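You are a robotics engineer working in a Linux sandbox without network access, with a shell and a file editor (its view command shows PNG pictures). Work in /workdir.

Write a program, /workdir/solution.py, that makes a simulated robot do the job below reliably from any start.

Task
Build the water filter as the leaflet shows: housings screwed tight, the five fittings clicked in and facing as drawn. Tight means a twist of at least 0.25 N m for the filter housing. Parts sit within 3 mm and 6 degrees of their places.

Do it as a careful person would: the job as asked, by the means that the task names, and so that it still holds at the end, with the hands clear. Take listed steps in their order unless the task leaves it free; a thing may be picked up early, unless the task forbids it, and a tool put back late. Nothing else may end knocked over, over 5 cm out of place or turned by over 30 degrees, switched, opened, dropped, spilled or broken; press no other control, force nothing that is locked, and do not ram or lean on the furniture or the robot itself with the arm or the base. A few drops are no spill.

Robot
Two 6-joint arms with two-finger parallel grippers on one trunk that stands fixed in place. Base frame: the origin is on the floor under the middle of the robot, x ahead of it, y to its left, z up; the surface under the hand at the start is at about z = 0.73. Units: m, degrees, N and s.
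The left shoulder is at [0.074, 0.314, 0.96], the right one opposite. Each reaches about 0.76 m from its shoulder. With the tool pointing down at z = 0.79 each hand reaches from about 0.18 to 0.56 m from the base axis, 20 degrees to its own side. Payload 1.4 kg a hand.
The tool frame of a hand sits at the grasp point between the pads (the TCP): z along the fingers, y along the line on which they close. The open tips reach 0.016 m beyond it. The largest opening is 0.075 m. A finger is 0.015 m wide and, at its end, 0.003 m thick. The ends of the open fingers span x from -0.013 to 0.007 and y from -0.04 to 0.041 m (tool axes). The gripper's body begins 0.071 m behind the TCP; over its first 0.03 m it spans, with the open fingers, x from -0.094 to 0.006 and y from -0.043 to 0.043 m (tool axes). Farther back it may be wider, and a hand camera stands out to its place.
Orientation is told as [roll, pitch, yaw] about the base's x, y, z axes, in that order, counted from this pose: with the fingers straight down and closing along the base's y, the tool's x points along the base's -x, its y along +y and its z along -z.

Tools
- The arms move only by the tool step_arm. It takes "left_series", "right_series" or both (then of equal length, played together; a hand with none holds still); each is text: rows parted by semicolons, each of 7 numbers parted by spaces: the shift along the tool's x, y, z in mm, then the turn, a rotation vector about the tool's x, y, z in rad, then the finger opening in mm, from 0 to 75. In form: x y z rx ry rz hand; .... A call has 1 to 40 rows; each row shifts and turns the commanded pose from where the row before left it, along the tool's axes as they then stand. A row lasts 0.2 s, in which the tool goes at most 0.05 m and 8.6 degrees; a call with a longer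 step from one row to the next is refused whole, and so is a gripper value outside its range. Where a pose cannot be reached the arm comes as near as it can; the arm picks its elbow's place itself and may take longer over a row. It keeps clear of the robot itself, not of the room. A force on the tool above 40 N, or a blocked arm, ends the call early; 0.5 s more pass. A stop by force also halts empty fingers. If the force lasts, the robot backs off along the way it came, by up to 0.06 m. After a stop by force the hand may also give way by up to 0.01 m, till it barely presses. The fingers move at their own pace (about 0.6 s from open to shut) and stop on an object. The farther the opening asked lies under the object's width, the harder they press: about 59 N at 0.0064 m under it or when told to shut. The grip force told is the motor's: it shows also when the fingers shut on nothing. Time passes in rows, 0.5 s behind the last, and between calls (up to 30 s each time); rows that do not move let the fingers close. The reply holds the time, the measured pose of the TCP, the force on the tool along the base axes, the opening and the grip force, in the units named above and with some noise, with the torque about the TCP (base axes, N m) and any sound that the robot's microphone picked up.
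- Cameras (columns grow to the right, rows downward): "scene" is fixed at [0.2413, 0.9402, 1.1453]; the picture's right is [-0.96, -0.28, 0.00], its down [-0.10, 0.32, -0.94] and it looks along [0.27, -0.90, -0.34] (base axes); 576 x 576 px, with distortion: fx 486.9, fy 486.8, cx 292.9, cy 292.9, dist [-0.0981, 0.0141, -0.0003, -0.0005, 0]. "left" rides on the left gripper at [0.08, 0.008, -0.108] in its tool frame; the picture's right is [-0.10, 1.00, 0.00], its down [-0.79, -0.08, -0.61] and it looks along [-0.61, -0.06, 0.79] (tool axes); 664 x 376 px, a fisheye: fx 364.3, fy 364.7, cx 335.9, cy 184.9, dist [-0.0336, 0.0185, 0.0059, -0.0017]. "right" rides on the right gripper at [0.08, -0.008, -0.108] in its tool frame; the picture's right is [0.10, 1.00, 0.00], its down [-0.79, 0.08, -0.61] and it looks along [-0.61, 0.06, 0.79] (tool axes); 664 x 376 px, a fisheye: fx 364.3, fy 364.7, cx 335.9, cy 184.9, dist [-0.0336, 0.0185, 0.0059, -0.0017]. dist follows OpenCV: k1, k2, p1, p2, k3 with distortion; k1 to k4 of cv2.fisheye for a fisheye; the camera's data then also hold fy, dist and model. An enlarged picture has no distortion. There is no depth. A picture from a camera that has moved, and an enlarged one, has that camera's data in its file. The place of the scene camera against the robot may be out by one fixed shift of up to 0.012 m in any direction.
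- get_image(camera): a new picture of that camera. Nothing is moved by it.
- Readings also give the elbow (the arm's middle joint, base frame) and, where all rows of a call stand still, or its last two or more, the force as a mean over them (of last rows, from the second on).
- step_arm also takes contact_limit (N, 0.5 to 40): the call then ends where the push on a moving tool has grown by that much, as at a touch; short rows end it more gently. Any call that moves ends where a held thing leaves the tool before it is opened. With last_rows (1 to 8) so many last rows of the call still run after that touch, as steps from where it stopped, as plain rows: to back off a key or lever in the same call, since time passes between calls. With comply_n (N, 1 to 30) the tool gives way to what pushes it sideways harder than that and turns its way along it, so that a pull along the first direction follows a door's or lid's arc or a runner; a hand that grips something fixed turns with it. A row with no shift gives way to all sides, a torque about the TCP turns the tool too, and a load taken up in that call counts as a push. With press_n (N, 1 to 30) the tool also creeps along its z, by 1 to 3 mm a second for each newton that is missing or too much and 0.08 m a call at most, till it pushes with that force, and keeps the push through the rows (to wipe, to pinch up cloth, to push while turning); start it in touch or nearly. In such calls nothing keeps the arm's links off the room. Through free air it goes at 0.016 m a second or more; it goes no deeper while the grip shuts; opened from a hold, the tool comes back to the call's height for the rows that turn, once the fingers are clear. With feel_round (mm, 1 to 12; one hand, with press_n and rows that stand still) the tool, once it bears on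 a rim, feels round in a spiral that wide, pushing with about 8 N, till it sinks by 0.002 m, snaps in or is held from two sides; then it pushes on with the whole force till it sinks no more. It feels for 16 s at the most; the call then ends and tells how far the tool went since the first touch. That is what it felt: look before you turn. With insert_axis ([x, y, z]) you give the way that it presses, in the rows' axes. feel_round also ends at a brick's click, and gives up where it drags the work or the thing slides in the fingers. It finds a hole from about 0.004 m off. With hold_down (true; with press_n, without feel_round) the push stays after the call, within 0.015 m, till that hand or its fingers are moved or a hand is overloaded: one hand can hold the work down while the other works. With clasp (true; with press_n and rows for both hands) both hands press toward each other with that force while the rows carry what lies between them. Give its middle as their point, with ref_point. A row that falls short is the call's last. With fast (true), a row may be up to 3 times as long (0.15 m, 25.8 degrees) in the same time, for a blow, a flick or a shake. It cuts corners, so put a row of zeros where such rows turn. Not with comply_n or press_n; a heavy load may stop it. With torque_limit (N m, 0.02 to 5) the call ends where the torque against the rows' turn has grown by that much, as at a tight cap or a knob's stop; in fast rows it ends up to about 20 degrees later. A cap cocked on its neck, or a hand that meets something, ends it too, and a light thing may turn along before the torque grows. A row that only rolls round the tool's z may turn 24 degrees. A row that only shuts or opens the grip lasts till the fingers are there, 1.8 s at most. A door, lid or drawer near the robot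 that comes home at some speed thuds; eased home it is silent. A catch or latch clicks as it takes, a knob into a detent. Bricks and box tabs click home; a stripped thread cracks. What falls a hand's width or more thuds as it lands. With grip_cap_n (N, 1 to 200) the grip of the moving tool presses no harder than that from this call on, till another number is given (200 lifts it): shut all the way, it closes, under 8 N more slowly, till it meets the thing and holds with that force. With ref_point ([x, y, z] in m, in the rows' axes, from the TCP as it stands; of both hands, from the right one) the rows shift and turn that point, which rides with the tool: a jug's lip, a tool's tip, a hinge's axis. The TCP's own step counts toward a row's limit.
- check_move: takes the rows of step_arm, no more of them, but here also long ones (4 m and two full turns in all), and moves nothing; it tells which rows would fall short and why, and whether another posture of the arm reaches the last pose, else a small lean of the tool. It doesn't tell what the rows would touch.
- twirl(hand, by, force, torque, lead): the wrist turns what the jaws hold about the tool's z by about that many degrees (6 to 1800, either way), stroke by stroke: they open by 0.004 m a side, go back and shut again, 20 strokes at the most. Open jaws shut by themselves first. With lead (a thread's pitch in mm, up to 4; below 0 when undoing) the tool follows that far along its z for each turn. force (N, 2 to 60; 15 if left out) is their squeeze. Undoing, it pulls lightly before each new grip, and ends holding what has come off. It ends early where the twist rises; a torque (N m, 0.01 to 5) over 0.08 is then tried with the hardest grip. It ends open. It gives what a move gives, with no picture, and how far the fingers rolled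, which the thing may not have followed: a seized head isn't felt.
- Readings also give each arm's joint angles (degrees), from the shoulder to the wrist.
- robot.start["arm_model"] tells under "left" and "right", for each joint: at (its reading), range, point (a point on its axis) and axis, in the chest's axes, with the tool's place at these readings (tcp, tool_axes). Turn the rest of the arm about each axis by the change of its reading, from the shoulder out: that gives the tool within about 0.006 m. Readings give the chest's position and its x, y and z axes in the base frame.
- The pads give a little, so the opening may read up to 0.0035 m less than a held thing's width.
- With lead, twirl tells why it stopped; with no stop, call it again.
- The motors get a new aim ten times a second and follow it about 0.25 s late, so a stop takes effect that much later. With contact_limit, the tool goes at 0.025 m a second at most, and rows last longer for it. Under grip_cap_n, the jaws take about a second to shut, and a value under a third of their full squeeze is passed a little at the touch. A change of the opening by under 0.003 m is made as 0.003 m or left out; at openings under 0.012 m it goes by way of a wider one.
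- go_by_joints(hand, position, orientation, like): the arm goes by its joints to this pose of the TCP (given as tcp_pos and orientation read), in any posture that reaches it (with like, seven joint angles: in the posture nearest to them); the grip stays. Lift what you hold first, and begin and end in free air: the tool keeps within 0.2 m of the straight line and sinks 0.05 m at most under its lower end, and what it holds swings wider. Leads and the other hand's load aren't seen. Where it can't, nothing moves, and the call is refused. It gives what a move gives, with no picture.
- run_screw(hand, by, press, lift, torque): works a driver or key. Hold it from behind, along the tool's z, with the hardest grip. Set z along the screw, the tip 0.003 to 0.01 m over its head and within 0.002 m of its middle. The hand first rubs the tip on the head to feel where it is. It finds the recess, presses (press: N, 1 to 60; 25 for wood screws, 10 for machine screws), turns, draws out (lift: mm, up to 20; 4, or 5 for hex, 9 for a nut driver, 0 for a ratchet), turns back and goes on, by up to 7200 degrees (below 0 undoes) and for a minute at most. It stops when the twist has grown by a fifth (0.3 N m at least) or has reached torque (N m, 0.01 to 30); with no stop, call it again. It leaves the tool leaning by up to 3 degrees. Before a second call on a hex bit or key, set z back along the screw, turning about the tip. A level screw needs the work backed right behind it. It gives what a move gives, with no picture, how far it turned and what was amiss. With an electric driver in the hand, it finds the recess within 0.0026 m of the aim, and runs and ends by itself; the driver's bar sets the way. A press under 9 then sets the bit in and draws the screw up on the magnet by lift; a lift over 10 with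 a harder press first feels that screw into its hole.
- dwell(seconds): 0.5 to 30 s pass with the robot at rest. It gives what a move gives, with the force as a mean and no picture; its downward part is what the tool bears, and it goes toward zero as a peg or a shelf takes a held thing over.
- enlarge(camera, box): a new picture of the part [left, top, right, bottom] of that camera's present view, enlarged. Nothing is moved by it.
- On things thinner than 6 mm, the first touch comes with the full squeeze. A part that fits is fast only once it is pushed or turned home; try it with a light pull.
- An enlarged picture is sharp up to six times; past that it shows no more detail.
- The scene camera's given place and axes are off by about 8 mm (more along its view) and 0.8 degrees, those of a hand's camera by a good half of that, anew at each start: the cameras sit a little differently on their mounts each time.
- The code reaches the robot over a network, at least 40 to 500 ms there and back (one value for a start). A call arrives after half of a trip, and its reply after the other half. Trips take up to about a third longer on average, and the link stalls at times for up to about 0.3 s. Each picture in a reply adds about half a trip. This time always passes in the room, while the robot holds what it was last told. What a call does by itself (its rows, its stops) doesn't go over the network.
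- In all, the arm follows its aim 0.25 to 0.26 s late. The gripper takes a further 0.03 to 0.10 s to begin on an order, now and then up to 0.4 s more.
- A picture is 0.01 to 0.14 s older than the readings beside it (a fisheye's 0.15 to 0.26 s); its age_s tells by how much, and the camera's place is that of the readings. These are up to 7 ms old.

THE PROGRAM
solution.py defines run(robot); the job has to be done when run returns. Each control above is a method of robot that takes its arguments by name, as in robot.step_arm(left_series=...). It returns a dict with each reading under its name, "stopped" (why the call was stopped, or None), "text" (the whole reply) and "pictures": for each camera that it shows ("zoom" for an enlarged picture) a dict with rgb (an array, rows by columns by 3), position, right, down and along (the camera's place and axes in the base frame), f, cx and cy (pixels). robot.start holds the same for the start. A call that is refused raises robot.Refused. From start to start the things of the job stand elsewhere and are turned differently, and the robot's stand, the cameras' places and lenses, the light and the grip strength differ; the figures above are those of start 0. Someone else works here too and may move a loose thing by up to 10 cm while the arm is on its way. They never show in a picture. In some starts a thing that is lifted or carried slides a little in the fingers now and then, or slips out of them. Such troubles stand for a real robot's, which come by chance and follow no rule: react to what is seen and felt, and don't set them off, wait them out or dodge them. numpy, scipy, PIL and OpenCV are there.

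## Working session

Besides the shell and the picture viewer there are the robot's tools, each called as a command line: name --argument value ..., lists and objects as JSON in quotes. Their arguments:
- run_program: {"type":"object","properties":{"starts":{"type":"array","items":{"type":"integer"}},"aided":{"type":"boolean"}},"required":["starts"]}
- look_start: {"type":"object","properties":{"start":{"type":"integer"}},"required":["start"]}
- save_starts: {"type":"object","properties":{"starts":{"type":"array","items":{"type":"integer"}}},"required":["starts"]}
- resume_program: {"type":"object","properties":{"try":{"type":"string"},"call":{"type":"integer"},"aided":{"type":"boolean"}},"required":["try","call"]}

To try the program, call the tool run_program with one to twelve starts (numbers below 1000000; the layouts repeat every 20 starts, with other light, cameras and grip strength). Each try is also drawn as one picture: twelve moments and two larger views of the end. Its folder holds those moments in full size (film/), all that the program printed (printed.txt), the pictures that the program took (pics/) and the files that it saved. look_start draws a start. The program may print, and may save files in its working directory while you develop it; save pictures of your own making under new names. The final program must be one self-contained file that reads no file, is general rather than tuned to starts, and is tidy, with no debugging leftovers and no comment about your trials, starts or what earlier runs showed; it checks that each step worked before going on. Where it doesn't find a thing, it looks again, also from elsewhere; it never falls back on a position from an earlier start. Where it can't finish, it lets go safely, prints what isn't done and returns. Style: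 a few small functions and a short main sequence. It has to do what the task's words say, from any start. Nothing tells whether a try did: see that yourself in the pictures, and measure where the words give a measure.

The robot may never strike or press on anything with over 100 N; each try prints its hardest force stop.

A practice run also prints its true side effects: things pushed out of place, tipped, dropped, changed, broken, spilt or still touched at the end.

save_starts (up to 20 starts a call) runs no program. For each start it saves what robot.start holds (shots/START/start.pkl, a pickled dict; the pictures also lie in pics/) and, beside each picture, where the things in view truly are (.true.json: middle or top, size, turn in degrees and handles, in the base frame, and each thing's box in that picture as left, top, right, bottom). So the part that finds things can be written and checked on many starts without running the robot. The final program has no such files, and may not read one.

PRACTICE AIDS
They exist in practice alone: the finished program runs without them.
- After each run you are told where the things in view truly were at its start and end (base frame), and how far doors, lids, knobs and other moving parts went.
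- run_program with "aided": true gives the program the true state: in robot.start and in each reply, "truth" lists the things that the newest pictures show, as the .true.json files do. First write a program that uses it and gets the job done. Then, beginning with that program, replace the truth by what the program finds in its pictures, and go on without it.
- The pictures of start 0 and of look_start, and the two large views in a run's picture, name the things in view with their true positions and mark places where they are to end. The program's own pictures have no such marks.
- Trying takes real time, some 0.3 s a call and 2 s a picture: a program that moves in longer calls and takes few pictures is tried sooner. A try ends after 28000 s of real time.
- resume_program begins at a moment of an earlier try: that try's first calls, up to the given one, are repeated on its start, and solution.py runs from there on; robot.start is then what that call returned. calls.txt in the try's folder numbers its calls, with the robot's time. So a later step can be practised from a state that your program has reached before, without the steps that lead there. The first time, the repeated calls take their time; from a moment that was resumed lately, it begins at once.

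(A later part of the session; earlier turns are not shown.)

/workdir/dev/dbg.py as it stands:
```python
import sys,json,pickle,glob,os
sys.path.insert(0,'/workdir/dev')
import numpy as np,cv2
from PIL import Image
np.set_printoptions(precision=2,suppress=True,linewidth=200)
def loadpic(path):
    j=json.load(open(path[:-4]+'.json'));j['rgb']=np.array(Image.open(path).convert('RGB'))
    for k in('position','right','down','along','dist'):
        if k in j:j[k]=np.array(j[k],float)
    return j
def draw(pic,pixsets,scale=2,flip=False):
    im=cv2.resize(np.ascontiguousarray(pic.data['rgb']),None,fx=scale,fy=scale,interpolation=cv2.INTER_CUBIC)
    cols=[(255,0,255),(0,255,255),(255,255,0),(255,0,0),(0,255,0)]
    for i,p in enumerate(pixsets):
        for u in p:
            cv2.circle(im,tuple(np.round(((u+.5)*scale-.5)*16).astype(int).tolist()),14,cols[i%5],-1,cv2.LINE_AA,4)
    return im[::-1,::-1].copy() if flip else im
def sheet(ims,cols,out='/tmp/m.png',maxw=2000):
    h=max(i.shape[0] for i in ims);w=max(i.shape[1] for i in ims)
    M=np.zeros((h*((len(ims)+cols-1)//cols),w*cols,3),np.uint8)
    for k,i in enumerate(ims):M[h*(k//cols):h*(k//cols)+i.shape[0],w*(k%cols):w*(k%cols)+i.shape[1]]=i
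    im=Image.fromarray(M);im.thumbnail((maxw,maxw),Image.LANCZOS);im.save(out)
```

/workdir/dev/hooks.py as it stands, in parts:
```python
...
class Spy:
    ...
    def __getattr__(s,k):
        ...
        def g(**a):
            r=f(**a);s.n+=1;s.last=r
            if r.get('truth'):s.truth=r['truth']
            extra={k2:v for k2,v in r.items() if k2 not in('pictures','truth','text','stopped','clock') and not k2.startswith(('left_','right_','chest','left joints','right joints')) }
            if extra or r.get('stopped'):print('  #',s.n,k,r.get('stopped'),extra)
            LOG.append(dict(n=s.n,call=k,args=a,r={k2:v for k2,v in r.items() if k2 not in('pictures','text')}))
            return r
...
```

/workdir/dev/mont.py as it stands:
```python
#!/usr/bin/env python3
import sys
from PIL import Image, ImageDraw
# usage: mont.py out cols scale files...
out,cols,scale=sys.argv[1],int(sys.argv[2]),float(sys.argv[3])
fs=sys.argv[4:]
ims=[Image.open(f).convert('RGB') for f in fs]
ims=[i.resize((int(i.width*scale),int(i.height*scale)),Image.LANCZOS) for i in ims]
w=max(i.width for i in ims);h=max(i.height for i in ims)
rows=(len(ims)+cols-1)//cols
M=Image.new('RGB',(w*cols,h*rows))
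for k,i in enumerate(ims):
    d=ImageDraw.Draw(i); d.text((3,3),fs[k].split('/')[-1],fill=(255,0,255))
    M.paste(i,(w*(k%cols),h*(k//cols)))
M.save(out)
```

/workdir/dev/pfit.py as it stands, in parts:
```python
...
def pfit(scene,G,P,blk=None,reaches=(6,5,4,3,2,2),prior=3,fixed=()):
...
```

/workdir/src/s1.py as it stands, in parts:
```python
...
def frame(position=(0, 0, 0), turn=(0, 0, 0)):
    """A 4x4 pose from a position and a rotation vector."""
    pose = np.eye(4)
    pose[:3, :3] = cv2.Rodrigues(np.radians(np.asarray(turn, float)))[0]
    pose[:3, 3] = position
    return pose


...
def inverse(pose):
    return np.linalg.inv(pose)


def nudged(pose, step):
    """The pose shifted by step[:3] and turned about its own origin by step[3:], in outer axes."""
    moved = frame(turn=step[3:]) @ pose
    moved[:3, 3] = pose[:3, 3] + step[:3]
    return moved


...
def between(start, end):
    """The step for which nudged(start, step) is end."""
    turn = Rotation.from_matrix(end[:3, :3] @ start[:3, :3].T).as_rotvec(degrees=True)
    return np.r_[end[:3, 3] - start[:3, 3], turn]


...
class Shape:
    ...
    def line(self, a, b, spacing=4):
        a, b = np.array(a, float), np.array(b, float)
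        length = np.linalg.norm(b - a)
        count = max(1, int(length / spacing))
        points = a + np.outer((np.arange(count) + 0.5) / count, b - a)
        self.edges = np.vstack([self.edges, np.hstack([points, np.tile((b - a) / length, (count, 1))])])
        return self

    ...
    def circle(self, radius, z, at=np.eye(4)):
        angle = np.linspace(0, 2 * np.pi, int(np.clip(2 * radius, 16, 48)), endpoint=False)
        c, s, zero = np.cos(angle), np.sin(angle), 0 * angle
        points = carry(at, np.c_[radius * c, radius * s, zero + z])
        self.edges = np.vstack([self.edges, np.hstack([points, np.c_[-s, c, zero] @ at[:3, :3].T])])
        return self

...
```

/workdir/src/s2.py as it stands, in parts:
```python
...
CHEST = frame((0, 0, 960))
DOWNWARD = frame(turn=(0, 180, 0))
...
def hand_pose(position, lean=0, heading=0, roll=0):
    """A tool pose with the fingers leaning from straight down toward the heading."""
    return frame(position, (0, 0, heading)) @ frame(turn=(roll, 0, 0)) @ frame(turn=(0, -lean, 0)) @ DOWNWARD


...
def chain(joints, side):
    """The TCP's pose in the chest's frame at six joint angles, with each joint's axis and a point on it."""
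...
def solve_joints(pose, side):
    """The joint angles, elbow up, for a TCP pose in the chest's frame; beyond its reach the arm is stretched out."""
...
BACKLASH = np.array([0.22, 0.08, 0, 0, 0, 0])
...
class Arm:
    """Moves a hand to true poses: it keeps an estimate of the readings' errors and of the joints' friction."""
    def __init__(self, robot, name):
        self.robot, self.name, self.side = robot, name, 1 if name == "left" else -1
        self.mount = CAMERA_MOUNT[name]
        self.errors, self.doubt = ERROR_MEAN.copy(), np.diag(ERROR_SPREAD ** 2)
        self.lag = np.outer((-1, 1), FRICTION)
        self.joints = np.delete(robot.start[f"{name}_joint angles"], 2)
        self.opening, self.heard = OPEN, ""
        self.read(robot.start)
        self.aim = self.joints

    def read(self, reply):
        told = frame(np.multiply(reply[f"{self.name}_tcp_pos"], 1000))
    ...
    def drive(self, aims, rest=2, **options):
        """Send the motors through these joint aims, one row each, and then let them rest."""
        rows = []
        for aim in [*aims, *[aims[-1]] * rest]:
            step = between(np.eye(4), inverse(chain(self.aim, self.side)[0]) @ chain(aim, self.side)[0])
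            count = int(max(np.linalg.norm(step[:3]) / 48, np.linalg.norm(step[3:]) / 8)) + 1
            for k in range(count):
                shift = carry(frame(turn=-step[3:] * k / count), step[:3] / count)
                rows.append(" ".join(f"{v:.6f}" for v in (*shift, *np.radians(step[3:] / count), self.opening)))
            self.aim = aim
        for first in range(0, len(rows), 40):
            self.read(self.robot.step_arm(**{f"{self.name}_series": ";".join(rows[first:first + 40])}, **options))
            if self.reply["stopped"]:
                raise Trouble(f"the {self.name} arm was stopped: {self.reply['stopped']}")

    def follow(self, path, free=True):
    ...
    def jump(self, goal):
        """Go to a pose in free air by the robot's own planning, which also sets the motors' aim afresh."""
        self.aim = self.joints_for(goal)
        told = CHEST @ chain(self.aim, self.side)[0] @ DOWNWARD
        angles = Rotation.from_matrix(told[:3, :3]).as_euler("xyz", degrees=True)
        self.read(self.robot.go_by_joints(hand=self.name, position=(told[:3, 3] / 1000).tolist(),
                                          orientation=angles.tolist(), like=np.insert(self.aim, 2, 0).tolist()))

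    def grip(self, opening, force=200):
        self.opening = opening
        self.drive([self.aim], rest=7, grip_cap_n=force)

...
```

```bash
cd /workdir && cat > dev/e4.py <<'E'
def run(robot):
    robot=Spy(robot);R=[]
    try:
        a=Arm(robot,'left');a.errors*=0
        a.jump(hand_pose((500,100,900),30,-20))
        def rec(tag):R.append((tag,a.reply['clock'],a.aim.copy(),np.delete(a.reply['left_joint angles'],2),a.reply['left_tcp_pos'],a.reply['left_orientation']))
        def wait(t,tag):a.read(robot.dwell(seconds=t));rec(tag)
        rec('jump')
        for t in(.5,.5,.5,.5,.5,.5,1,1,2,4,8,16):wait(t,'w')
        s=np.array([1,1,-1,1,1,1.])
        for d,n in((.1,25),(-.1,35),(.25,16),(-.25,16)):
            for i in range(n):a.drive([a.aim+d*s],0);rec('s%.2f'%d)
        for t in(.5,.5,1,2,4,8):wait(t,'w')
        for d,n in((5,2),(-5,2),(5,10),(-5,10),(5,30),(-5,30)):
            a.drive([a.aim+d*s*(k+1)/n for k in range(n)],0);rec('r%d/%d'%(d,n))
            for t in(.5,1,4):wait(t,'w')
        q0=a.aim.copy()
        for rep in range(2):
          for off in(2,-2):
            q0=q0+off*s
            a.drive([q0+s*1.6*(1-k/16)*(-1)**k for k in range(17)],0);rec('dither');wait(2,'w')
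    except Exception:traceback.print_exc()
    pickle.dump(R,open('R.pkl','wb'))
E
sed -i "s/'stopped','clock')/'stopped','clock','taken')/" dev/hooks.py; cat src/s1.py src/s2.py dev/hooks.py dev/e4.py > solution.py
```

```text
(no output)
```

run_program --starts '[4]' --aided true

```text
start 4: the program ran to its end; ended at 226 s after 143 calls; force stops 0; side effects: none; picture: runs/008_start4/film.png
truly, at the start (base frame, m): sealing ring middle [0.395, 0.267, 0.755], turned -90.0 degrees; sediment cartridge middle [0.595, 0.345, 0.796], turned -90.0 degrees; centring cap middle [0.495, 0.265, 0.752], turned -90.0 degrees; sealing ring middle [0.395, 0.345, 0.755], turned -90.0 degrees; carbon cartridge middle [0.595, 0.425, 0.796], turned -90.0 degrees; centring cap middle [0.495, 0.345, 0.752], turned -90.0 degrees; sealing ring middle [0.395, 0.423, 0.755], turned -90.0 degrees; resin cartridge middle [0.595, 0.265, 0.796], turned -90.0 degrees; centring cap middle [0.495, 0.425, 0.752], turned -90.0 degrees; top brace middle [0.38, 0.055, 0.751], turned -90.0 degrees; filter housing middle [0.595, -0.155, 0.811], turned -90.0 degrees; filter housing middle [0.595, -0.24, 0.811], turned -90.0 degrees; filter housing middle [0.595, -0.325, 0.811], turned -90.0 degrees; inlet elbow middle [0.385, -0.32, 0.77], turned -90.0 degrees; pressure gauge middle [0.385, -0.265, 0.766], turned -90.0 degrees; drain stopper middle [0.385, -0.14, 0.763], turned -90.0 degrees
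truly, at the end (base frame, m): sealing ring middle [0.395, 0.267, 0.755], turned -90.0 degrees; sediment cartridge middle [0.595, 0.345, 0.796], turned -90.0 degrees; centring cap middle [0.495, 0.265, 0.752], turned -90.0 degrees; sealing ring middle [0.395, 0.345, 0.755], turned -90.0 degrees; carbon cartridge middle [0.595, 0.425, 0.796], turned -90.0 degrees; centring cap middle [0.495, 0.345, 0.752], turned -90.0 degrees; sealing ring middle [0.395, 0.423, 0.755], turned -90.0 degrees; resin cartridge middle [0.595, 0.265, 0.796], turned -90.0 degrees; centring cap middle [0.495, 0.425, 0.752], turned -90.0 degrees; top brace middle [0.38, 0.055, 0.751], turned -90.0 degrees; filter housing middle [0.595, -0.155, 0.811], turned -90.0 degrees; filter housing middle [0.595, -0.24, 0.811], turned -90.0 degrees; filter housing middle [0.595, -0.325, 0.811], turned -90.0 degrees; inlet elbow middle [0.385, -0.32, 0.77], turned -90.0 degrees; pressure gauge middle [0.385, -0.265, 0.766], turned -90.0 degrees; drain stopper middle [0.385, -0.14, 0.763], turned -90.0 degrees
```

```bash
cd /workdir && python3 -c "import matplotlib" ; cat > dev/plot.py <<'E'
import numpy as np,cv2
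def plot(series,out='/tmp/m.png',W=1500,H=220):
    ims=[];cols=[(200,0,0),(0,0,200),(0,150,0),(200,0,200),(0,0,0)]
    for title,curves in series:
        im=np.full((H,W,3),255,np.uint8);xs=np.concatenate([c[0] for c in curves]);ys=np.concatenate([c[1] for c in curves])
        x0,x1,y0,y1=xs.min(),xs.max(),ys.min(),ys.max();y1+=1e-9
        st=min([s for s in(.02,.05,.1,.2,.5,1,2,5,10,20,50,100) if (y1-y0)/s<9] or [1000])
        Y=lambda y:int(H-10-(y-y0)/(y1-y0)*(H-20))
        for y in np.arange(np.ceil(y0/st)*st,y1,st):cv2.line(im,(0,Y(y)),(W,Y(y)),(220,220,220));cv2.putText(im,'%.2g'%(round(y,5)),(0,Y(y)),0,.4,(0,0,0))
        for i,(x,y) in enumerate(curves):
            p=np.array([(int(40+(a-x0)/(x1-x0)*(W-50)),Y(b)) for a,b in zip(x,y)])
            cv2.polylines(im,[p],False,cols[i%5],1,cv2.LINE_AA)
            for u in p:cv2.circle(im,tuple(u.tolist()),2,cols[i%5],-1)
        cv2.putText(im,title,(60,15),0,.5,(0,0,0));cv2.line(im,(0,H-1),(W,H-1),(0,0,0));ims.append(im)
    cv2.imwrite(out,np.vstack(ims))
E
cat > /tmp/k.py <<'E'
import sys;sys.path.insert(0,'/workdir/dev')
from dbg import *
from plot import *
exec(open('/workdir/src/s1.py').read());exec(open('/workdir/src/s2.py').read())
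R=pickle.load(open(sorted(glob.glob('runs/*/R.pkl'))[-1],'rb'))
A=np.array([r[2] for r in R]);Q=np.array([r[3] for r in R])
def ik(r):
    t=frame(np.multiply(r[4],1000));t[:3,:3]=Rotation.from_euler('xyz',r[5],degrees=True).as_matrix();return solve_joints(inverse(CHEST)@t@DOWNWARD,1)
K=np.array([ik(r) for r in R]);n=np.arange(len(R))
print([(i,r[0]) for i,r in enumerate(R) if i==0 or r[0]!=R[i-1][0]])
print((K-Q).mean(0),(K-Q).std(0))
for r in R[:13]:print(r[1],r[3],r[4],r[5])
plot([('J%d aim-q'%(j+1),[(n,A[:,j]-Q[:,j]),(n,A[:,j]-K[:,j])]) for j in range(6)])
E
python3 /tmp/k.py
```

```text
[(0, 'jump'), (1, 'w'), (13, 's0.10'), (38, 's-0.10'), (73, 's0.25'), (89, 's-0.25'), (105, 'w'), (111, 'r5/2'), (112, 'w'), (115, 'r-5/2'), (116, 'w'), (119, 'r5/10'), (120, 'w'), (123, 'r-5/10'), (124, 'w'), (127, 'r5/30'), (128, 'w'), (131, 'r-5/30'), (132, 'w'), (135, 'dither'), (136, 'w'), (137, 'dither'), (138, 'w'), (139, 'dither'), (140, 'w'), (141, 'dither'), (142, 'w')]
[ 0.    0.02 -0.03  0.02  0.02  0.01] [0.03 0.04 0.06 0.06 0.05 0.04]
1.6 [25.  30.1 86.3 33.7 92.3  4.1] [0.4968, 0.1003, 0.9029] [-0.1, -30.0, -20.3]
2.7 [25.  30.1 86.3 33.7 92.2  4.1] [0.4963, 0.0997, 0.9031] [-0.1, -30.0, -20.4]
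3.8 [25.  30.1 86.3 33.7 92.2  4.1] [0.4963, 0.0997, 0.9031] [-0.1, -30.0, -20.4]
4.8 [25.  30.1 86.3 33.7 92.2  4.1] [0.4964, 0.0997, 0.9031] [-0.1, -30.0, -20.4]
5.9 [25.  30.1 86.3 33.7 92.2  4.1] [0.4965, 0.0997, 0.9031] [-0.1, -30.0, -20.3]
7.0 [25.  30.1 86.3 33.7 92.2  4.1] [0.4965, 0.0997, 0.9032] [-0.1, -30.0, -20.3]
8.1 [25.  30.1 86.3 33.7 92.2  4.1] [0.4966, 0.0997, 0.9032] [-0.1, -30.0, -20.3]
9.7 [25.  30.1 86.3 33.7 92.2  4.1] [0.4966, 0.0997, 0.9032] [-0.1, -30.0, -20.3]
11.2 [25.  30.1 86.2 33.7 92.2  4.1] [0.4967, 0.0997, 0.9032] [-0.1, -30.0, -20.3]
13.8 [25.  30.1 86.2 33.7 92.2  4.1] [0.4968, 0.0997, 0.9032] [-0.1, -30.0, -20.3]
18.4 [25.  30.2 86.2 33.7 92.2  4.1] [0.4972, 0.0997, 0.9032] [-0.1, -30.0, -20.3]
27.0 [25.  30.2 86.1 33.7 92.2  4.1] [0.4976, 0.0997, 0.9032] [-0.1, -30.1, -20.3]
43.5 [25.  30.3 86.  33.7 92.3  4.1] [0.498, 0.0997, 0.903] [-0.1, -30.1, -20.3]Traceback (most recent call last):
  File "<string>", line 1, in <module>
    import matplotlib
ModuleNotFoundError: No module named 'matplotlib'
```

View /tmp/m.png

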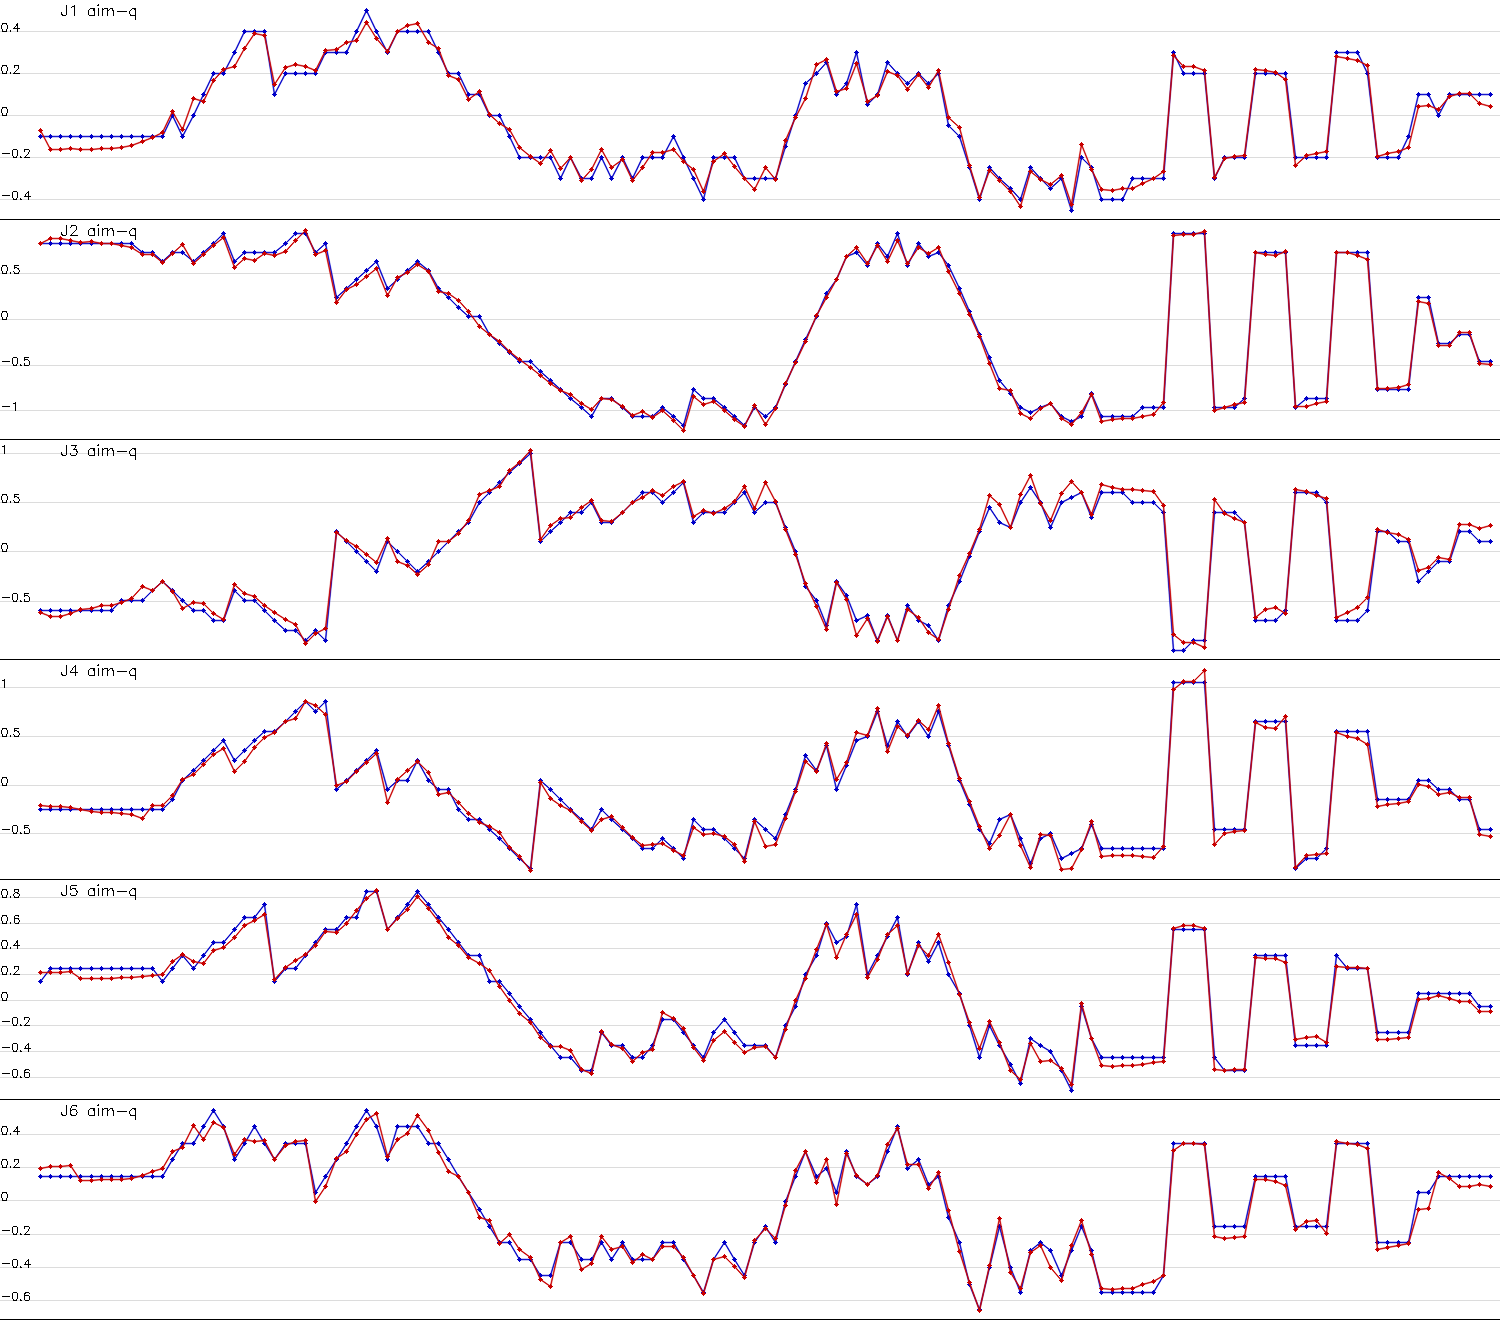

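```bash
cd /workdir
cat > dev/e5.py <<'E'
def run(robot):
    robot=Spy(robot);R=[];rng=np.random.default_rng(0)
    try:
        a=Arm(robot,'left');a.errors*=0;BACKLASH[:]=0
        a.jump(hand_pose((560,60,860),30,-25));q0=a.aim.copy();F=np.array([.25,.85,.6,.5,.35,.25])
        s=np.array([1,1,-1,1,-1,1.])
        for A,n,end in[(1,2,0),(1,4,0),(1,4,1),(1,8,0),(2,2,0),(2,4,0),(2,4,1),(2,8,0),(2,8,1),(2,16,0),(4,8,0),(.5,2,1),(2,6,2)]:
            E=[]
            for t in range(8):
                g=q0+rng.uniform(-.15,.15,6)
                u=np.arange(n+1)/n
                if end==2:u=1-(1-u)**2*.7-(1-u)*.3
                aims=[g-s*(A+F)]*2+[g+s*(F-A*(1-k)) for k in u]+[g]*(end==1)
                a.drive(aims,1);E.append(a.joints-g)
                if t%3==2:robot.dwell(seconds=3)
            E=np.array(E)*s;print(A,n,end,'mean',E.mean(0),'sd',E.std(0,ddof=1))
    except Exception:traceback.print_exc()
E
cat src/s1.py src/s2.py dev/hooks.py dev/e5.py > solution.py
```

```text
(no output)
```

run_program --starts '[4,1]' --aided true

```text
start 4: the program ran to its end; ended at 370 s after 131 calls; force stops 0; side effects: none; picture: runs/009_start4/film.png
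truly, at the start (base frame, m): sealing ring middle [0.395, 0.267, 0.755], turned -90.0 degrees; sediment cartridge middle [0.595, 0.345, 0.796], turned -90.0 degrees; centring cap middle [0.495, 0.265, 0.752], turned -90.0 degrees; sealing ring middle [0.395, 0.345, 0.755], turned -90.0 degrees; carbon cartridge middle [0.595, 0.425, 0.796], turned -90.0 degrees; centring cap middle [0.495, 0.345, 0.752], turned -90.0 degrees; sealing ring middle [0.395, 0.423, 0.755], turned -90.0 degrees; resin cartridge middle [0.595, 0.265, 0.796], turned -90.0 degrees; centring cap middle [0.495, 0.425, 0.752], turned -90.0 degrees; top brace middle [0.38, 0.055, 0.751], turned -90.0 degrees; filter housing middle [0.595, -0.155, 0.811], turned -90.0 degrees; filter housing middle [0.595, -0.24, 0.811], turned -90.0 degrees; filter housing middle [0.595, -0.325, 0.811], turned -90.0 degrees; inlet elbow middle [0.385, -0.32, 0.77], turned -90.0 degrees; pressure gauge middle [0.385, -0.265, 0.766], turned -90.0 degrees; drain stopper middle [0.385, -0.14, 0.763], turned -90.0 degrees
truly, at the end (base frame, m): sealing ring middle [0.395, 0.267, 0.755], turned -90.0 degrees; sediment cartridge middle [0.595, 0.345, 0.796], turned -90.0 degrees; centring cap middle [0.495, 0.265, 0.752], turned -90.0 degrees; sealing ring middle [0.395, 0.345, 0.755], turned -90.0 degrees; carbon cartridge middle [0.595, 0.425, 0.796], turned -90.0 degrees; centring cap middle [0.495, 0.345, 0.752], turned -90.0 degrees; sealing ring middle [0.395, 0.423, 0.755], turned -90.0 degrees; resin cartridge middle [0.595, 0.265, 0.796], turned -90.0 degrees; centring cap middle [0.495, 0.425, 0.752], turned -90.0 degrees; top brace middle [0.38, 0.055, 0.751], turned -90.0 degrees; filter housing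 middle [0.595, -0.155, 0.811], turned -90.0 degrees; filter housing middle [0.595, -0.24, 0.811], turned -90.0 degrees; filter housing middle [0.595, -0.325, 0.811], turned -90.0 degrees; inlet elbow middle [0.385, -0.32, 0.77], turned -90.0 degrees; pressure gauge middle [0.385, -0.265, 0.766], turned -90.0 degrees; drain stopper middle [0.385, -0.14, 0.763], turned -90.0 degrees
1 2 0 mean [ 0.06  0.03  0.01 -0.01 -0.07 -0.04] sd [0.07 0.12 0.37 0.29 0.14 0.07]
1 4 0 mean [ 0.08 -0.18 -0.31 -0.14 -0.03 -0.04] sd [0.05 0.13 0.2  0.17 0.08 0.09]
1 4 1 mean [-0.03 -0.39 -0.41 -0.09 -0.26 -0.18] sd [0.07 0.14 0.21 0.16 0.14 0.07]
1 8 0 mean [ 0.19  0.02 -0.03  0.01 -0.06  0.22] sd [0.06 0.3  0.44 0.25 0.07 0.1 ]
2 2 0 mean [ 0.29  0.31  0.49 -0.02 -0.1   0.25] sd [0.07 0.26 0.24 0.27 0.18 0.08]
2 4 0 mean [ 0.28  0.31  0.33 -0.04 -0.06  0.39] sd [0.06 0.19 0.39 0.32 0.18 0.13]
2 4 1 mean [ 0.17  0.05  0.35  0.24 -0.3   0.21] sd [0.04 0.13 0.18 0.18 0.06 0.06]
2 8 0 mean [0.28 0.23 0.35 0.28 0.03 0.25] sd [0.05 0.21 0.38 0.33 0.15 0.11]
2 8 1 mean [ 0.13 -0.04  0.17  0.18 -0.2   0.15] sd [0.07 0.14 0.28 0.19 0.13 0.09]
2 16 0 mean [ 0.42  0.11  0.37  0.2  -0.1   0.41] sd [0.07 0.19 0.44 0.33 0.15 0.09]
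4 8 0 mean [ 0.57  0.45  0.95  0.59 -0.17  0.56] sd [0.06 0.22 0.45 0.33 0.13 0.06]
0.5 2 1 mean [ 0.36  0.24  0.8   0.67 -0.2   0.4 ] sd [0.05 0.12 0.31 0.23 0.11 0.06]
2 6 2 mean [ 0.47  0.17  0.37  0.24 -0.2   0.49] sd [0.04 0.19 0.34 0.24 0.11 0.09]

start 1: the program ran to its end; ended at 400 s after 131 calls; force stops 0; side effects: none; picture: runs/009_start1/film.png
truly, at the start (base frame, m): sealing ring middle [0.395, 0.267, 0.755], turned -90.0 degrees; sediment cartridge middle [0.595, 0.345, 0.796], turned -90.0 degrees; centring cap middle [0.495, 0.265, 0.752], turned -90.0 degrees; sealing ring middle [0.395, 0.345, 0.755], turned -90.0 degrees; carbon cartridge middle [0.595, 0.425, 0.796], turned -90.0 degrees; centring cap middle [0.495, 0.345, 0.752], turned -90.0 degrees; sealing ring middle [0.395, 0.423, 0.755], turned -90.0 degrees; resin cartridge middle [0.595, 0.265, 0.796], turned -90.0 degrees; centring cap middle [0.495, 0.425, 0.752], turned -90.0 degrees; top brace middle [0.38, 0.055, 0.751], turned -90.0 degrees; filter housing middle [0.595, -0.155, 0.811], turned -90.0 degrees; filter housing middle [0.595, -0.24, 0.811], turned -90.0 degrees; filter housing middle [0.595, -0.325, 0.811], turned -90.0 degrees; inlet elbow middle [0.385, -0.32, 0.77], turned -90.0 degrees; pressure gauge middle [0.385, -0.265, 0.766], turned -90.0 degrees; drain stopper middle [0.385, -0.14, 0.763], turned -90.0 degrees
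truly, at the end (base frame, m): sealing ring middle [0.395, 0.267, 0.755], turned -90.0 degrees; sediment cartridge middle [0.595, 0.345, 0.796], turned -90.0 degrees; centring cap middle [0.495, 0.265, 0.752], turned -90.0 degrees; sealing ring middle [0.395, 0.345, 0.755], turned -90.0 degrees; carbon cartridge middle [0.595, 0.425, 0.796], turned -90.0 degrees; centring cap middle [0.495, 0.345, 0.752], turned -90.0 degrees; sealing ring middle [0.395, 0.423, 0.755], turned -90.0 degrees; resin cartridge middle [0.595, 0.265, 0.796], turned -90.0 degrees; centring cap middle [0.495, 0.425, 0.752], turned -90.0 degrees; top brace middle [0.38, 0.055, 0.751], turned -90.0 degrees; filter housing middle [0.595, -0.155, 0.811], turned -90.0 degrees; filter housing middle [0.595, -0.24, 0.811], turned -90.0 degrees; filter housing middle [0.595, -0.325, 0.811], turned -90.0 degrees; inlet elbow middle [0.385, -0.32, 0.77], turned -90.0 degrees; pressure gauge middle [0.385, -0.265, 0.766], turned -90.0 degrees; drain stopper middle [0.385, -0.14, 0.763], turned -90.0 degrees
1 2 0 mean [ 0.02  0.02  0.04  0.13 -0.13 -0.09] sd [0.11 0.25 0.43 0.26 0.12 0.14]
1 4 0 mean [ 0.07 -0.1  -0.26  0.04 -0.17 -0.12] sd [0.06 0.13 0.17 0.19 0.12 0.14]
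1 4 1 mean [-0.09 -0.47 -0.53 -0.08 -0.26 -0.19] sd [0.06 0.14 0.22 0.2  0.11 0.16]
1 8 0 mean [ 0.19  0.07  0.05  0.14 -0.2   0.2 ] sd [0.15 0.3  0.38 0.18 0.18 0.21]
2 2 0 mean [ 0.33  0.27  0.52  0.13 -0.22  0.28] sd [0.14 0.34 0.45 0.39 0.19 0.15]
2 4 0 mean [ 0.26  0.3   0.47  0.14 -0.21  0.37] sd [0.07 0.25 0.32 0.35 0.12 0.09]
2 4 1 mean [ 0.11 -0.03  0.26  0.2  -0.3   0.25] sd [0.05 0.19 0.34 0.21 0.1  0.08]
2 8 0 mean [ 0.31  0.22  0.26  0.22 -0.18  0.41] sd [0.05 0.2  0.3  0.29 0.11 0.1 ]
2 8 1 mean [ 0.15 -0.07  0.14  0.23 -0.29  0.31] sd [0.1  0.18 0.3  0.15 0.18 0.1 ]
2 16 0 mean [ 0.47  0.35  0.73  0.59 -0.23  0.39] sd [0.08 0.2  0.31 0.21 0.04 0.12]
4 8 0 mean [ 0.55  0.4   0.89  0.61 -0.27  0.52] sd [0.08 0.1  0.14 0.12 0.18 0.09]
0.5 2 1 mean [ 0.37  0.29  0.77  0.57 -0.25  0.46] sd [0.08 0.28 0.5  0.37 0.12 0.08]
2 6 2 mean [ 0.51  0.13  0.42  0.4  -0.3   0.35] sd [0.09 0.21 0.34 0.25 0.22 0.12]
```

```bash
cd /workdir && cat > dev/e6.py <<'E'
def run(robot):
    robot=Spy(robot)
    try:
        a=Arm(robot,'left');a.errors*=0;BACKLASH[:]=0
        G=hand_pose((480,100,900),20,-25)
        def rows(R):a.read(robot.step_arm(left_series=';'.join(' '.join('%.6f'%v for v in r)+' 75' for r in R)))
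        def probe():
            o=[]
            for s in(1,-1):
                d=s*np.array([8,8,8,.03,.03,.03]);rows([d,-d*0]);P=a.pose
                T=inverse(frame(d[:3],np.degrees(d[3:])));b=between(np.eye(4),T);rows([np.r_[b[:3],np.radians(b[3:])],0*d]);o.append(between(np.eye(4),inverse(G)@a.pose))
            return np.mean(o,0)
        def test(tag,R,n):
            a.jump(G);p=probe()
            for i in range(n):rows(R)
            print(tag,probe()-p,'  (',p)
        z=[0]*6
        test('none',[z],8)
        test('A .04x200',[[0,.04,0,0,0,0]]*40,5)
        test('B .26x80',[[0,.26,0,0,0,0]]*40,2)
        test('C .0004x200',[[0,0,0,0,0,.0004]]*40,5)
        test('D loop y',([[0,20,0,0,0,0]]+[[0,-2,0,0,0,0]]*10)*3,8)
        test('D2 loop y',([[0,20,0,0,0,0]]+[[0,-2,0,0,0,0]]*10),8)
        d=np.array([0,20,0,0,0,.1]);T=frame(d[:3],np.degrees(d[3:]));b=between(np.eye(4),inverse(T));b=np.r_[b[:3],np.radians(b[3:])]
        test('E loop y+rz',[d,b]*10,2)
        test('E2 loop y+rz',[d,z,z,b,z,z],8)
    except Exception:traceback.print_exc()
E
cat src/s1.py src/s2.py dev/hooks.py dev/e6.py > solution.py
```

```text
(no output)
```

run_program --starts '[4]' --aided true

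```text
start 4: the program ran to its end; ended at 284 s after 118 calls; force stops 0; side effects: none; picture: runs/010_start4/film.png
truly, at the start (base frame, m): sealing ring middle [0.395, 0.267, 0.755], turned -90.0 degrees; sediment cartridge middle [0.595, 0.345, 0.796], turned -90.0 degrees; centring cap middle [0.495, 0.265, 0.752], turned -90.0 degrees; sealing ring middle [0.395, 0.345, 0.755], turned -90.0 degrees; carbon cartridge middle [0.595, 0.425, 0.796], turned -90.0 degrees; centring cap middle [0.495, 0.345, 0.752], turned -90.0 degrees; sealing ring middle [0.395, 0.423, 0.755], turned -90.0 degrees; resin cartridge middle [0.595, 0.265, 0.796], turned -90.0 degrees; centring cap middle [0.495, 0.425, 0.752], turned -90.0 degrees; top brace middle [0.38, 0.055, 0.751], turned -90.0 degrees; filter housing middle [0.595, -0.155, 0.811], turned -90.0 degrees; filter housing middle [0.595, -0.24, 0.811], turned -90.0 degrees; filter housing middle [0.595, -0.325, 0.811], turned -90.0 degrees; inlet elbow middle [0.385, -0.32, 0.77], turned -90.0 degrees; pressure gauge middle [0.385, -0.265, 0.766], turned -90.0 degrees; drain stopper middle [0.385, -0.14, 0.763], turned -90.0 degrees
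truly, at the end (base frame, m): sealing ring middle [0.395, 0.267, 0.755], turned -90.0 degrees; sediment cartridge middle [0.595, 0.345, 0.796], turned -90.0 degrees; centring cap middle [0.495, 0.265, 0.752], turned -90.0 degrees; sealing ring middle [0.395, 0.345, 0.755], turned -90.0 degrees; carbon cartridge middle [0.595, 0.425, 0.796], turned -90.0 degrees; centring cap middle [0.495, 0.345, 0.752], turned -90.0 degrees; sealing ring middle [0.395, 0.423, 0.755], turned -90.0 degrees; resin cartridge middle [0.595, 0.265, 0.796], turned -90.0 degrees; centring cap middle [0.495, 0.425, 0.752], turned -90.0 degrees; top brace middle [0.38, 0.055, 0.751], turned -90.0 degrees; filter housing middle [0.595, -0.155, 0.811], turned -90.0 degrees; filter housing middle [0.595, -0.24, 0.811], turned -90.0 degrees; filter housing middle [0.595, -0.325, 0.811], turned -90.0 degrees; inlet elbow middle [0.385, -0.32, 0.77], turned -90.0 degrees; pressure gauge middle [0.385, -0.265, 0.766], turned -90.0 degrees; drain stopper middle [0.385, -0.14, 0.763], turned -90.0 degrees
none [-1.04  0.06  0.27  0.07 -0.3   0.19]   ( [ 1.68  0.03  1.68 -0.05  0.5  -0.14]
A .04x200 [-0.71  0.03 -0.06 -0.12 -0.1  -0.05]   ( [ 1.23 -0.9   1.2   0.12  0.3   0.05]
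B .26x80 [ 0.91 24.4   0.2   0.33  0.05 -0.05]   ( [ 0.15 -0.36  0.9  -0.13  0.2   0.05]
C .0004x200 [ 1.13  0.42  0.92 -0.12  0.35  4.15]   ( [ 1.59 -0.78  1.55  0.23  0.3  -0.05]
D loop y [-1.57  0.31 -1.66  0.18 -0.35  0.09]   ( [ 1.39 -0.39  2.1  -0.07  0.35 -0.05]
D2 loop y [ 1.04 -0.15  0.15  0.1   0.25 -0.  ]   ( [ 0.16 -0.45  0.74  0.02  0.1   0.05]
E loop y+rz [ 0.15  0.08  0.95 -0.08  0.05  0.05]   ( [0.13 0.07 0.43 0.12 0.1  0.05]
E2 loop y+rz [-0.29  0.25 -0.96 -0.05 -0.1  -0.  ]   ( [-0.41  0.1   0.52  0.1  -0.   -0.  ]
```

```bash
cd /workdir && python3 - <<'E'
s=open('src/s2.py').read()
old=s[s.index("        rows = []\n        for aim in"):s.index("        for first in range(0, len(rows), 40)")]
new='''        rows = []
        for aim in aims:
            start = self.command
            step = between(start, chain(aim, self.side)[0])
            count = int(max(np.linalg.norm(step[:3]) / 48, np.linalg.norm(step[3:]) / 8)) + 1
            for k in range(1, count + 1):
                row = between(np.eye(4), inverse(self.command) @ nudged(start, step * k / count))
                shift, turn = row[:3].round(1), np.radians(row[3:]).round(4)
                rows.append(" ".join(f"{value:.4f}" for value in (*shift, *turn, self.opening)))
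                self.command = self.command @ frame(shift, np.degrees(turn))
            self.aim = aim
        rows += [f"0 0 0 0 0 0 {self.opening:.1f}"] * rest
'''
s=s.replace(old,new)
s=s.replace('''        self.aim = self.joints

    def read''','''        self.aim, self.command = self.joints, chain(self.joints, self.side)[0]

    def read''')
s=s.replace('''        told = CHEST @ chain(self.aim, self.side)[0] @ DOWNWARD
''','''        self.command = chain(self.aim, self.side)[0]
        told = CHEST @ self.command @ DOWNWARD
''')
s=s.replace("self.drive([self.aim], rest=7, grip_cap_n=force)","self.drive([], rest=7, grip_cap_n=force)")
open('src/s2.py','w').write(s)
s=open('dev/e5.py').read()
s=s.replace("E=[]\n","E=[];C=[]\n").replace("E.append(a.joints-g)","E.append(a.joints-g);C.append(between(chain(g,1)[0],chain(a.joints,1)[0]))").replace("E.std(0,ddof=1))","E.std(0,ddof=1),'xyz',np.std(C,0,ddof=1)[:3])").replace("range(8)","range(10)")
s=s.replace("[(1,2,0),(1,4,0),(1,4,1),(1,8,0),(2,2,0),(2,4,0),(2,4,1),(2,8,0),(2,8,1),(2,16,0),(4,8,0),(.5,2,1),(2,6,2)]","[(1,2,0),(1,4,0),(1,4,1),(1,8,0),(2,4,0),(2,4,1),(2,8,0),(2,8,1),(2,16,0),(4,8,0),(.5,2,1),(2,6,2)]")
open('dev/e5.py','w').write(s)
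E
cat src/s1.py src/s2.py dev/hooks.py dev/e5.py > solution.py
```

```text
(no output)
```

run_program --starts '[4]' --aided true

```text
start 4: the program ran to its end; ended at 458 s after 157 calls; force stops 0; side effects: none; picture: runs/011_start4/film.png
truly, at the start (base frame, m): sealing ring middle [0.395, 0.267, 0.755], turned -90.0 degrees; sediment cartridge middle [0.595, 0.345, 0.796], turned -90.0 degrees; centring cap middle [0.495, 0.265, 0.752], turned -90.0 degrees; sealing ring middle [0.395, 0.345, 0.755], turned -90.0 degrees; carbon cartridge middle [0.595, 0.425, 0.796], turned -90.0 degrees; centring cap middle [0.495, 0.345, 0.752], turned -90.0 degrees; sealing ring middle [0.395, 0.423, 0.755], turned -90.0 degrees; resin cartridge middle [0.595, 0.265, 0.796], turned -90.0 degrees; centring cap middle [0.495, 0.425, 0.752], turned -90.0 degrees; top brace middle [0.38, 0.055, 0.751], turned -90.0 degrees; filter housing middle [0.595, -0.155, 0.811], turned -90.0 degrees; filter housing middle [0.595, -0.24, 0.811], turned -90.0 degrees; filter housing middle [0.595, -0.325, 0.811], turned -90.0 degrees; inlet elbow middle [0.385, -0.32, 0.77], turned -90.0 degrees; pressure gauge middle [0.385, -0.265, 0.766], turned -90.0 degrees; drain stopper middle [0.385, -0.14, 0.763], turned -90.0 degrees
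truly, at the end (base frame, m): sealing ring middle [0.395, 0.267, 0.755], turned -90.0 degrees; sediment cartridge middle [0.595, 0.345, 0.796], turned -90.0 degrees; centring cap middle [0.495, 0.265, 0.752], turned -90.0 degrees; sealing ring middle [0.395, 0.345, 0.755], turned -90.0 degrees; carbon cartridge middle [0.595, 0.425, 0.796], turned -90.0 degrees; centring cap middle [0.495, 0.345, 0.752], turned -90.0 degrees; sealing ring middle [0.395, 0.423, 0.755], turned -90.0 degrees; resin cartridge middle [0.595, 0.265, 0.796], turned -90.0 degrees; centring cap middle [0.495, 0.425, 0.752], turned -90.0 degrees; top brace middle [0.38, 0.055, 0.751], turned -90.0 degrees; filter housing middle [0.595, -0.155, 0.811], turned -90.0 degrees; filter housing middle [0.595, -0.24, 0.811], turned -90.0 degrees; filter housing middle [0.595, -0.325, 0.811], turned -90.0 degrees; inlet elbow middle [0.385, -0.32, 0.77], turned -90.0 degrees; pressure gauge middle [0.385, -0.265, 0.766], turned -90.0 degrees; drain stopper middle [0.385, -0.14, 0.763], turned -90.0 degrees
1 2 0 mean [ 0.02 -0.03 -0.1  -0.07 -0.03 -0.03] sd [0.07 0.17 0.36 0.3  0.1  0.06] xyz [0.47 0.65 0.6 ]
1 4 0 mean [ 0.07 -0.02 -0.08 -0.12 -0.07 -0.13] sd [0.05 0.21 0.38 0.3  0.11 0.08] xyz [0.55 0.57 1.23]
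1 4 1 mean [-0.06 -0.2  -0.15 -0.08 -0.13 -0.27] sd [0.02 0.22 0.36 0.28 0.08 0.08] xyz [0.48 0.32 0.51]
1 8 0 mean [ 0.09 -0.05 -0.05 -0.   -0.08 -0.01] sd [0.04 0.08 0.2  0.21 0.11 0.1 ] xyz [0.51 0.55 0.49]
2 4 0 mean [ 0.14  0.18  0.23  0.24 -0.18  0.07] sd [0.04 0.11 0.24 0.23 0.17 0.14] xyz [0.64 0.55 0.94]
2 4 1 mean [-0.05 -0.08  0.3   0.34 -0.3  -0.05] sd [0.04 0.16 0.23 0.27 0.12 0.06] xyz [0.36 0.46 1.02]
2 8 0 mean [ 0.1   0.26  0.53  0.4  -0.15  0.03] sd [0.06 0.14 0.25 0.21 0.13 0.15] xyz [0.37 0.36 0.68]
2 8 1 mean [-0.03  0.05  0.44  0.4  -0.32 -0.05] sd [0.06 0.13 0.18 0.17 0.12 0.11] xyz [0.28 0.49 0.74]
2 16 0 mean [ 0.12  0.21  0.5   0.47 -0.28  0.17] sd [0.06 0.2  0.24 0.23 0.14 0.12] xyz [0.64 0.31 1.07]
4 8 0 mean [ 0.12  0.36  0.71  0.66 -0.36  0.35] sd [0.06 0.19 0.41 0.36 0.12 0.09] xyz [0.52 0.35 0.28]
0.5 2 1 mean [-0.03  0.23  0.65  0.64 -0.42  0.26] sd [0.05 0.18 0.31 0.21 0.14 0.07] xyz [0.66 0.33 1.71]
2 6 2 mean [ 0.07  0.31  0.58  0.54 -0.16  0.28] sd [0.06 0.19 0.32 0.32 0.22 0.1 ] xyz [0.45 0.49 0.5 ]
```

```bash
cd /workdir && python3 - <<'E'
import pickle
L=pickle.load(open('runs/007_start4/log.pkl','rb'))
for e in L[:4]:print(e['call'],[ (t) for t in (e['r'].get('truth') or [])][:3],len(e['r'].get('truth') or []))
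E
python3 dev/mont.py /tmp/m.png 2 1.4 $(ls runs/006_start4/pics/*left.png | sed -n '22,25p')
```

```text
go_by_joints [{'name': 'sealing ring', 'centre': [0.395, 0.267, 0.755], 'size': [0.057, 0.057, 0.005], 'yaw': -90.0, 'tilt': 0, 'foot_top_z': [0.753, 0.758]}, {'name': 'sediment cartridge', 'centre': [0.595, 0.345, 0.796], 'size': [0.034, 0.034, 0.102], 'yaw': -90.0, 'tilt': 0, 'foot_top_z': [0.745, 0.847]}, {'name': 'centring cap', 'centre': [0.495, 0.265, 0.752], 'size': [0.04, 0.04, 0.015], 'yaw': -90.0, 'tilt': 0, 'foot_top_z': [0.745, 0.76]}] 16
step_arm [{'name': 'sealing ring', 'centre': [0.395, 0.267, 0.755], 'size': [0.057, 0.057, 0.005], 'yaw': -90.0, 'tilt': 0, 'foot_top_z': [0.753, 0.758]}, {'name': 'sediment cartridge', 'centre': [0.595, 0.345, 0.796], 'size': [0.034, 0.034, 0.102], 'yaw': -90.0, 'tilt': 0, 'foot_top_z': [0.745, 0.847]}, {'name': 'centring cap', 'centre': [0.495, 0.265, 0.752], 'size': [0.04, 0.04, 0.015], 'yaw': -90.0, 'tilt': 0, 'foot_top_z': [0.745, 0.76]}] 16
get_image [{'name': 'sealing ring', 'centre': [0.395, 0.267, 0.755], 'size': [0.057, 0.057, 0.005], 'yaw': -90.0, 'tilt': 0, 'foot_top_z': [0.753, 0.758]}, {'name': 'sediment cartridge', 'centre': [0.595, 0.345, 0.796], 'size': [0.034, 0.034, 0.102], 'yaw': -90.0, 'tilt': 0, 'foot_top_z': [0.745, 0.847]}, {'name': 'centring cap', 'centre': [0.495, 0.265, 0.752], 'size': [0.04, 0.04, 0.015], 'yaw': -90.0, 'tilt': 0, 'foot_top_z': [0.745, 0.76]}] 16
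get_image [{'name': 'sealing ring', 'centre': [0.395, 0.267, 0.755], 'size': [0.057, 0.057, 0.005], 'yaw': -90.0, 'tilt': 0, 'foot_top_z': [0.753, 0.758]}, {'name': 'sediment cartridge', 'centre': [0.595, 0.345, 0.796], 'size': [0.034, 0.034, 0.102], 'yaw': -90.0, 'tilt': 0, 'foot_top_z': [0.745, 0.847]}, {'name': 'centring cap', 'centre': [0.495, 0.265, 0.752], 'size': [0.04, 0.04, 0.015], 'yaw': -90.0, 'tilt': 0, 'foot_top_z': [0.745, 0.76]}] 16
```

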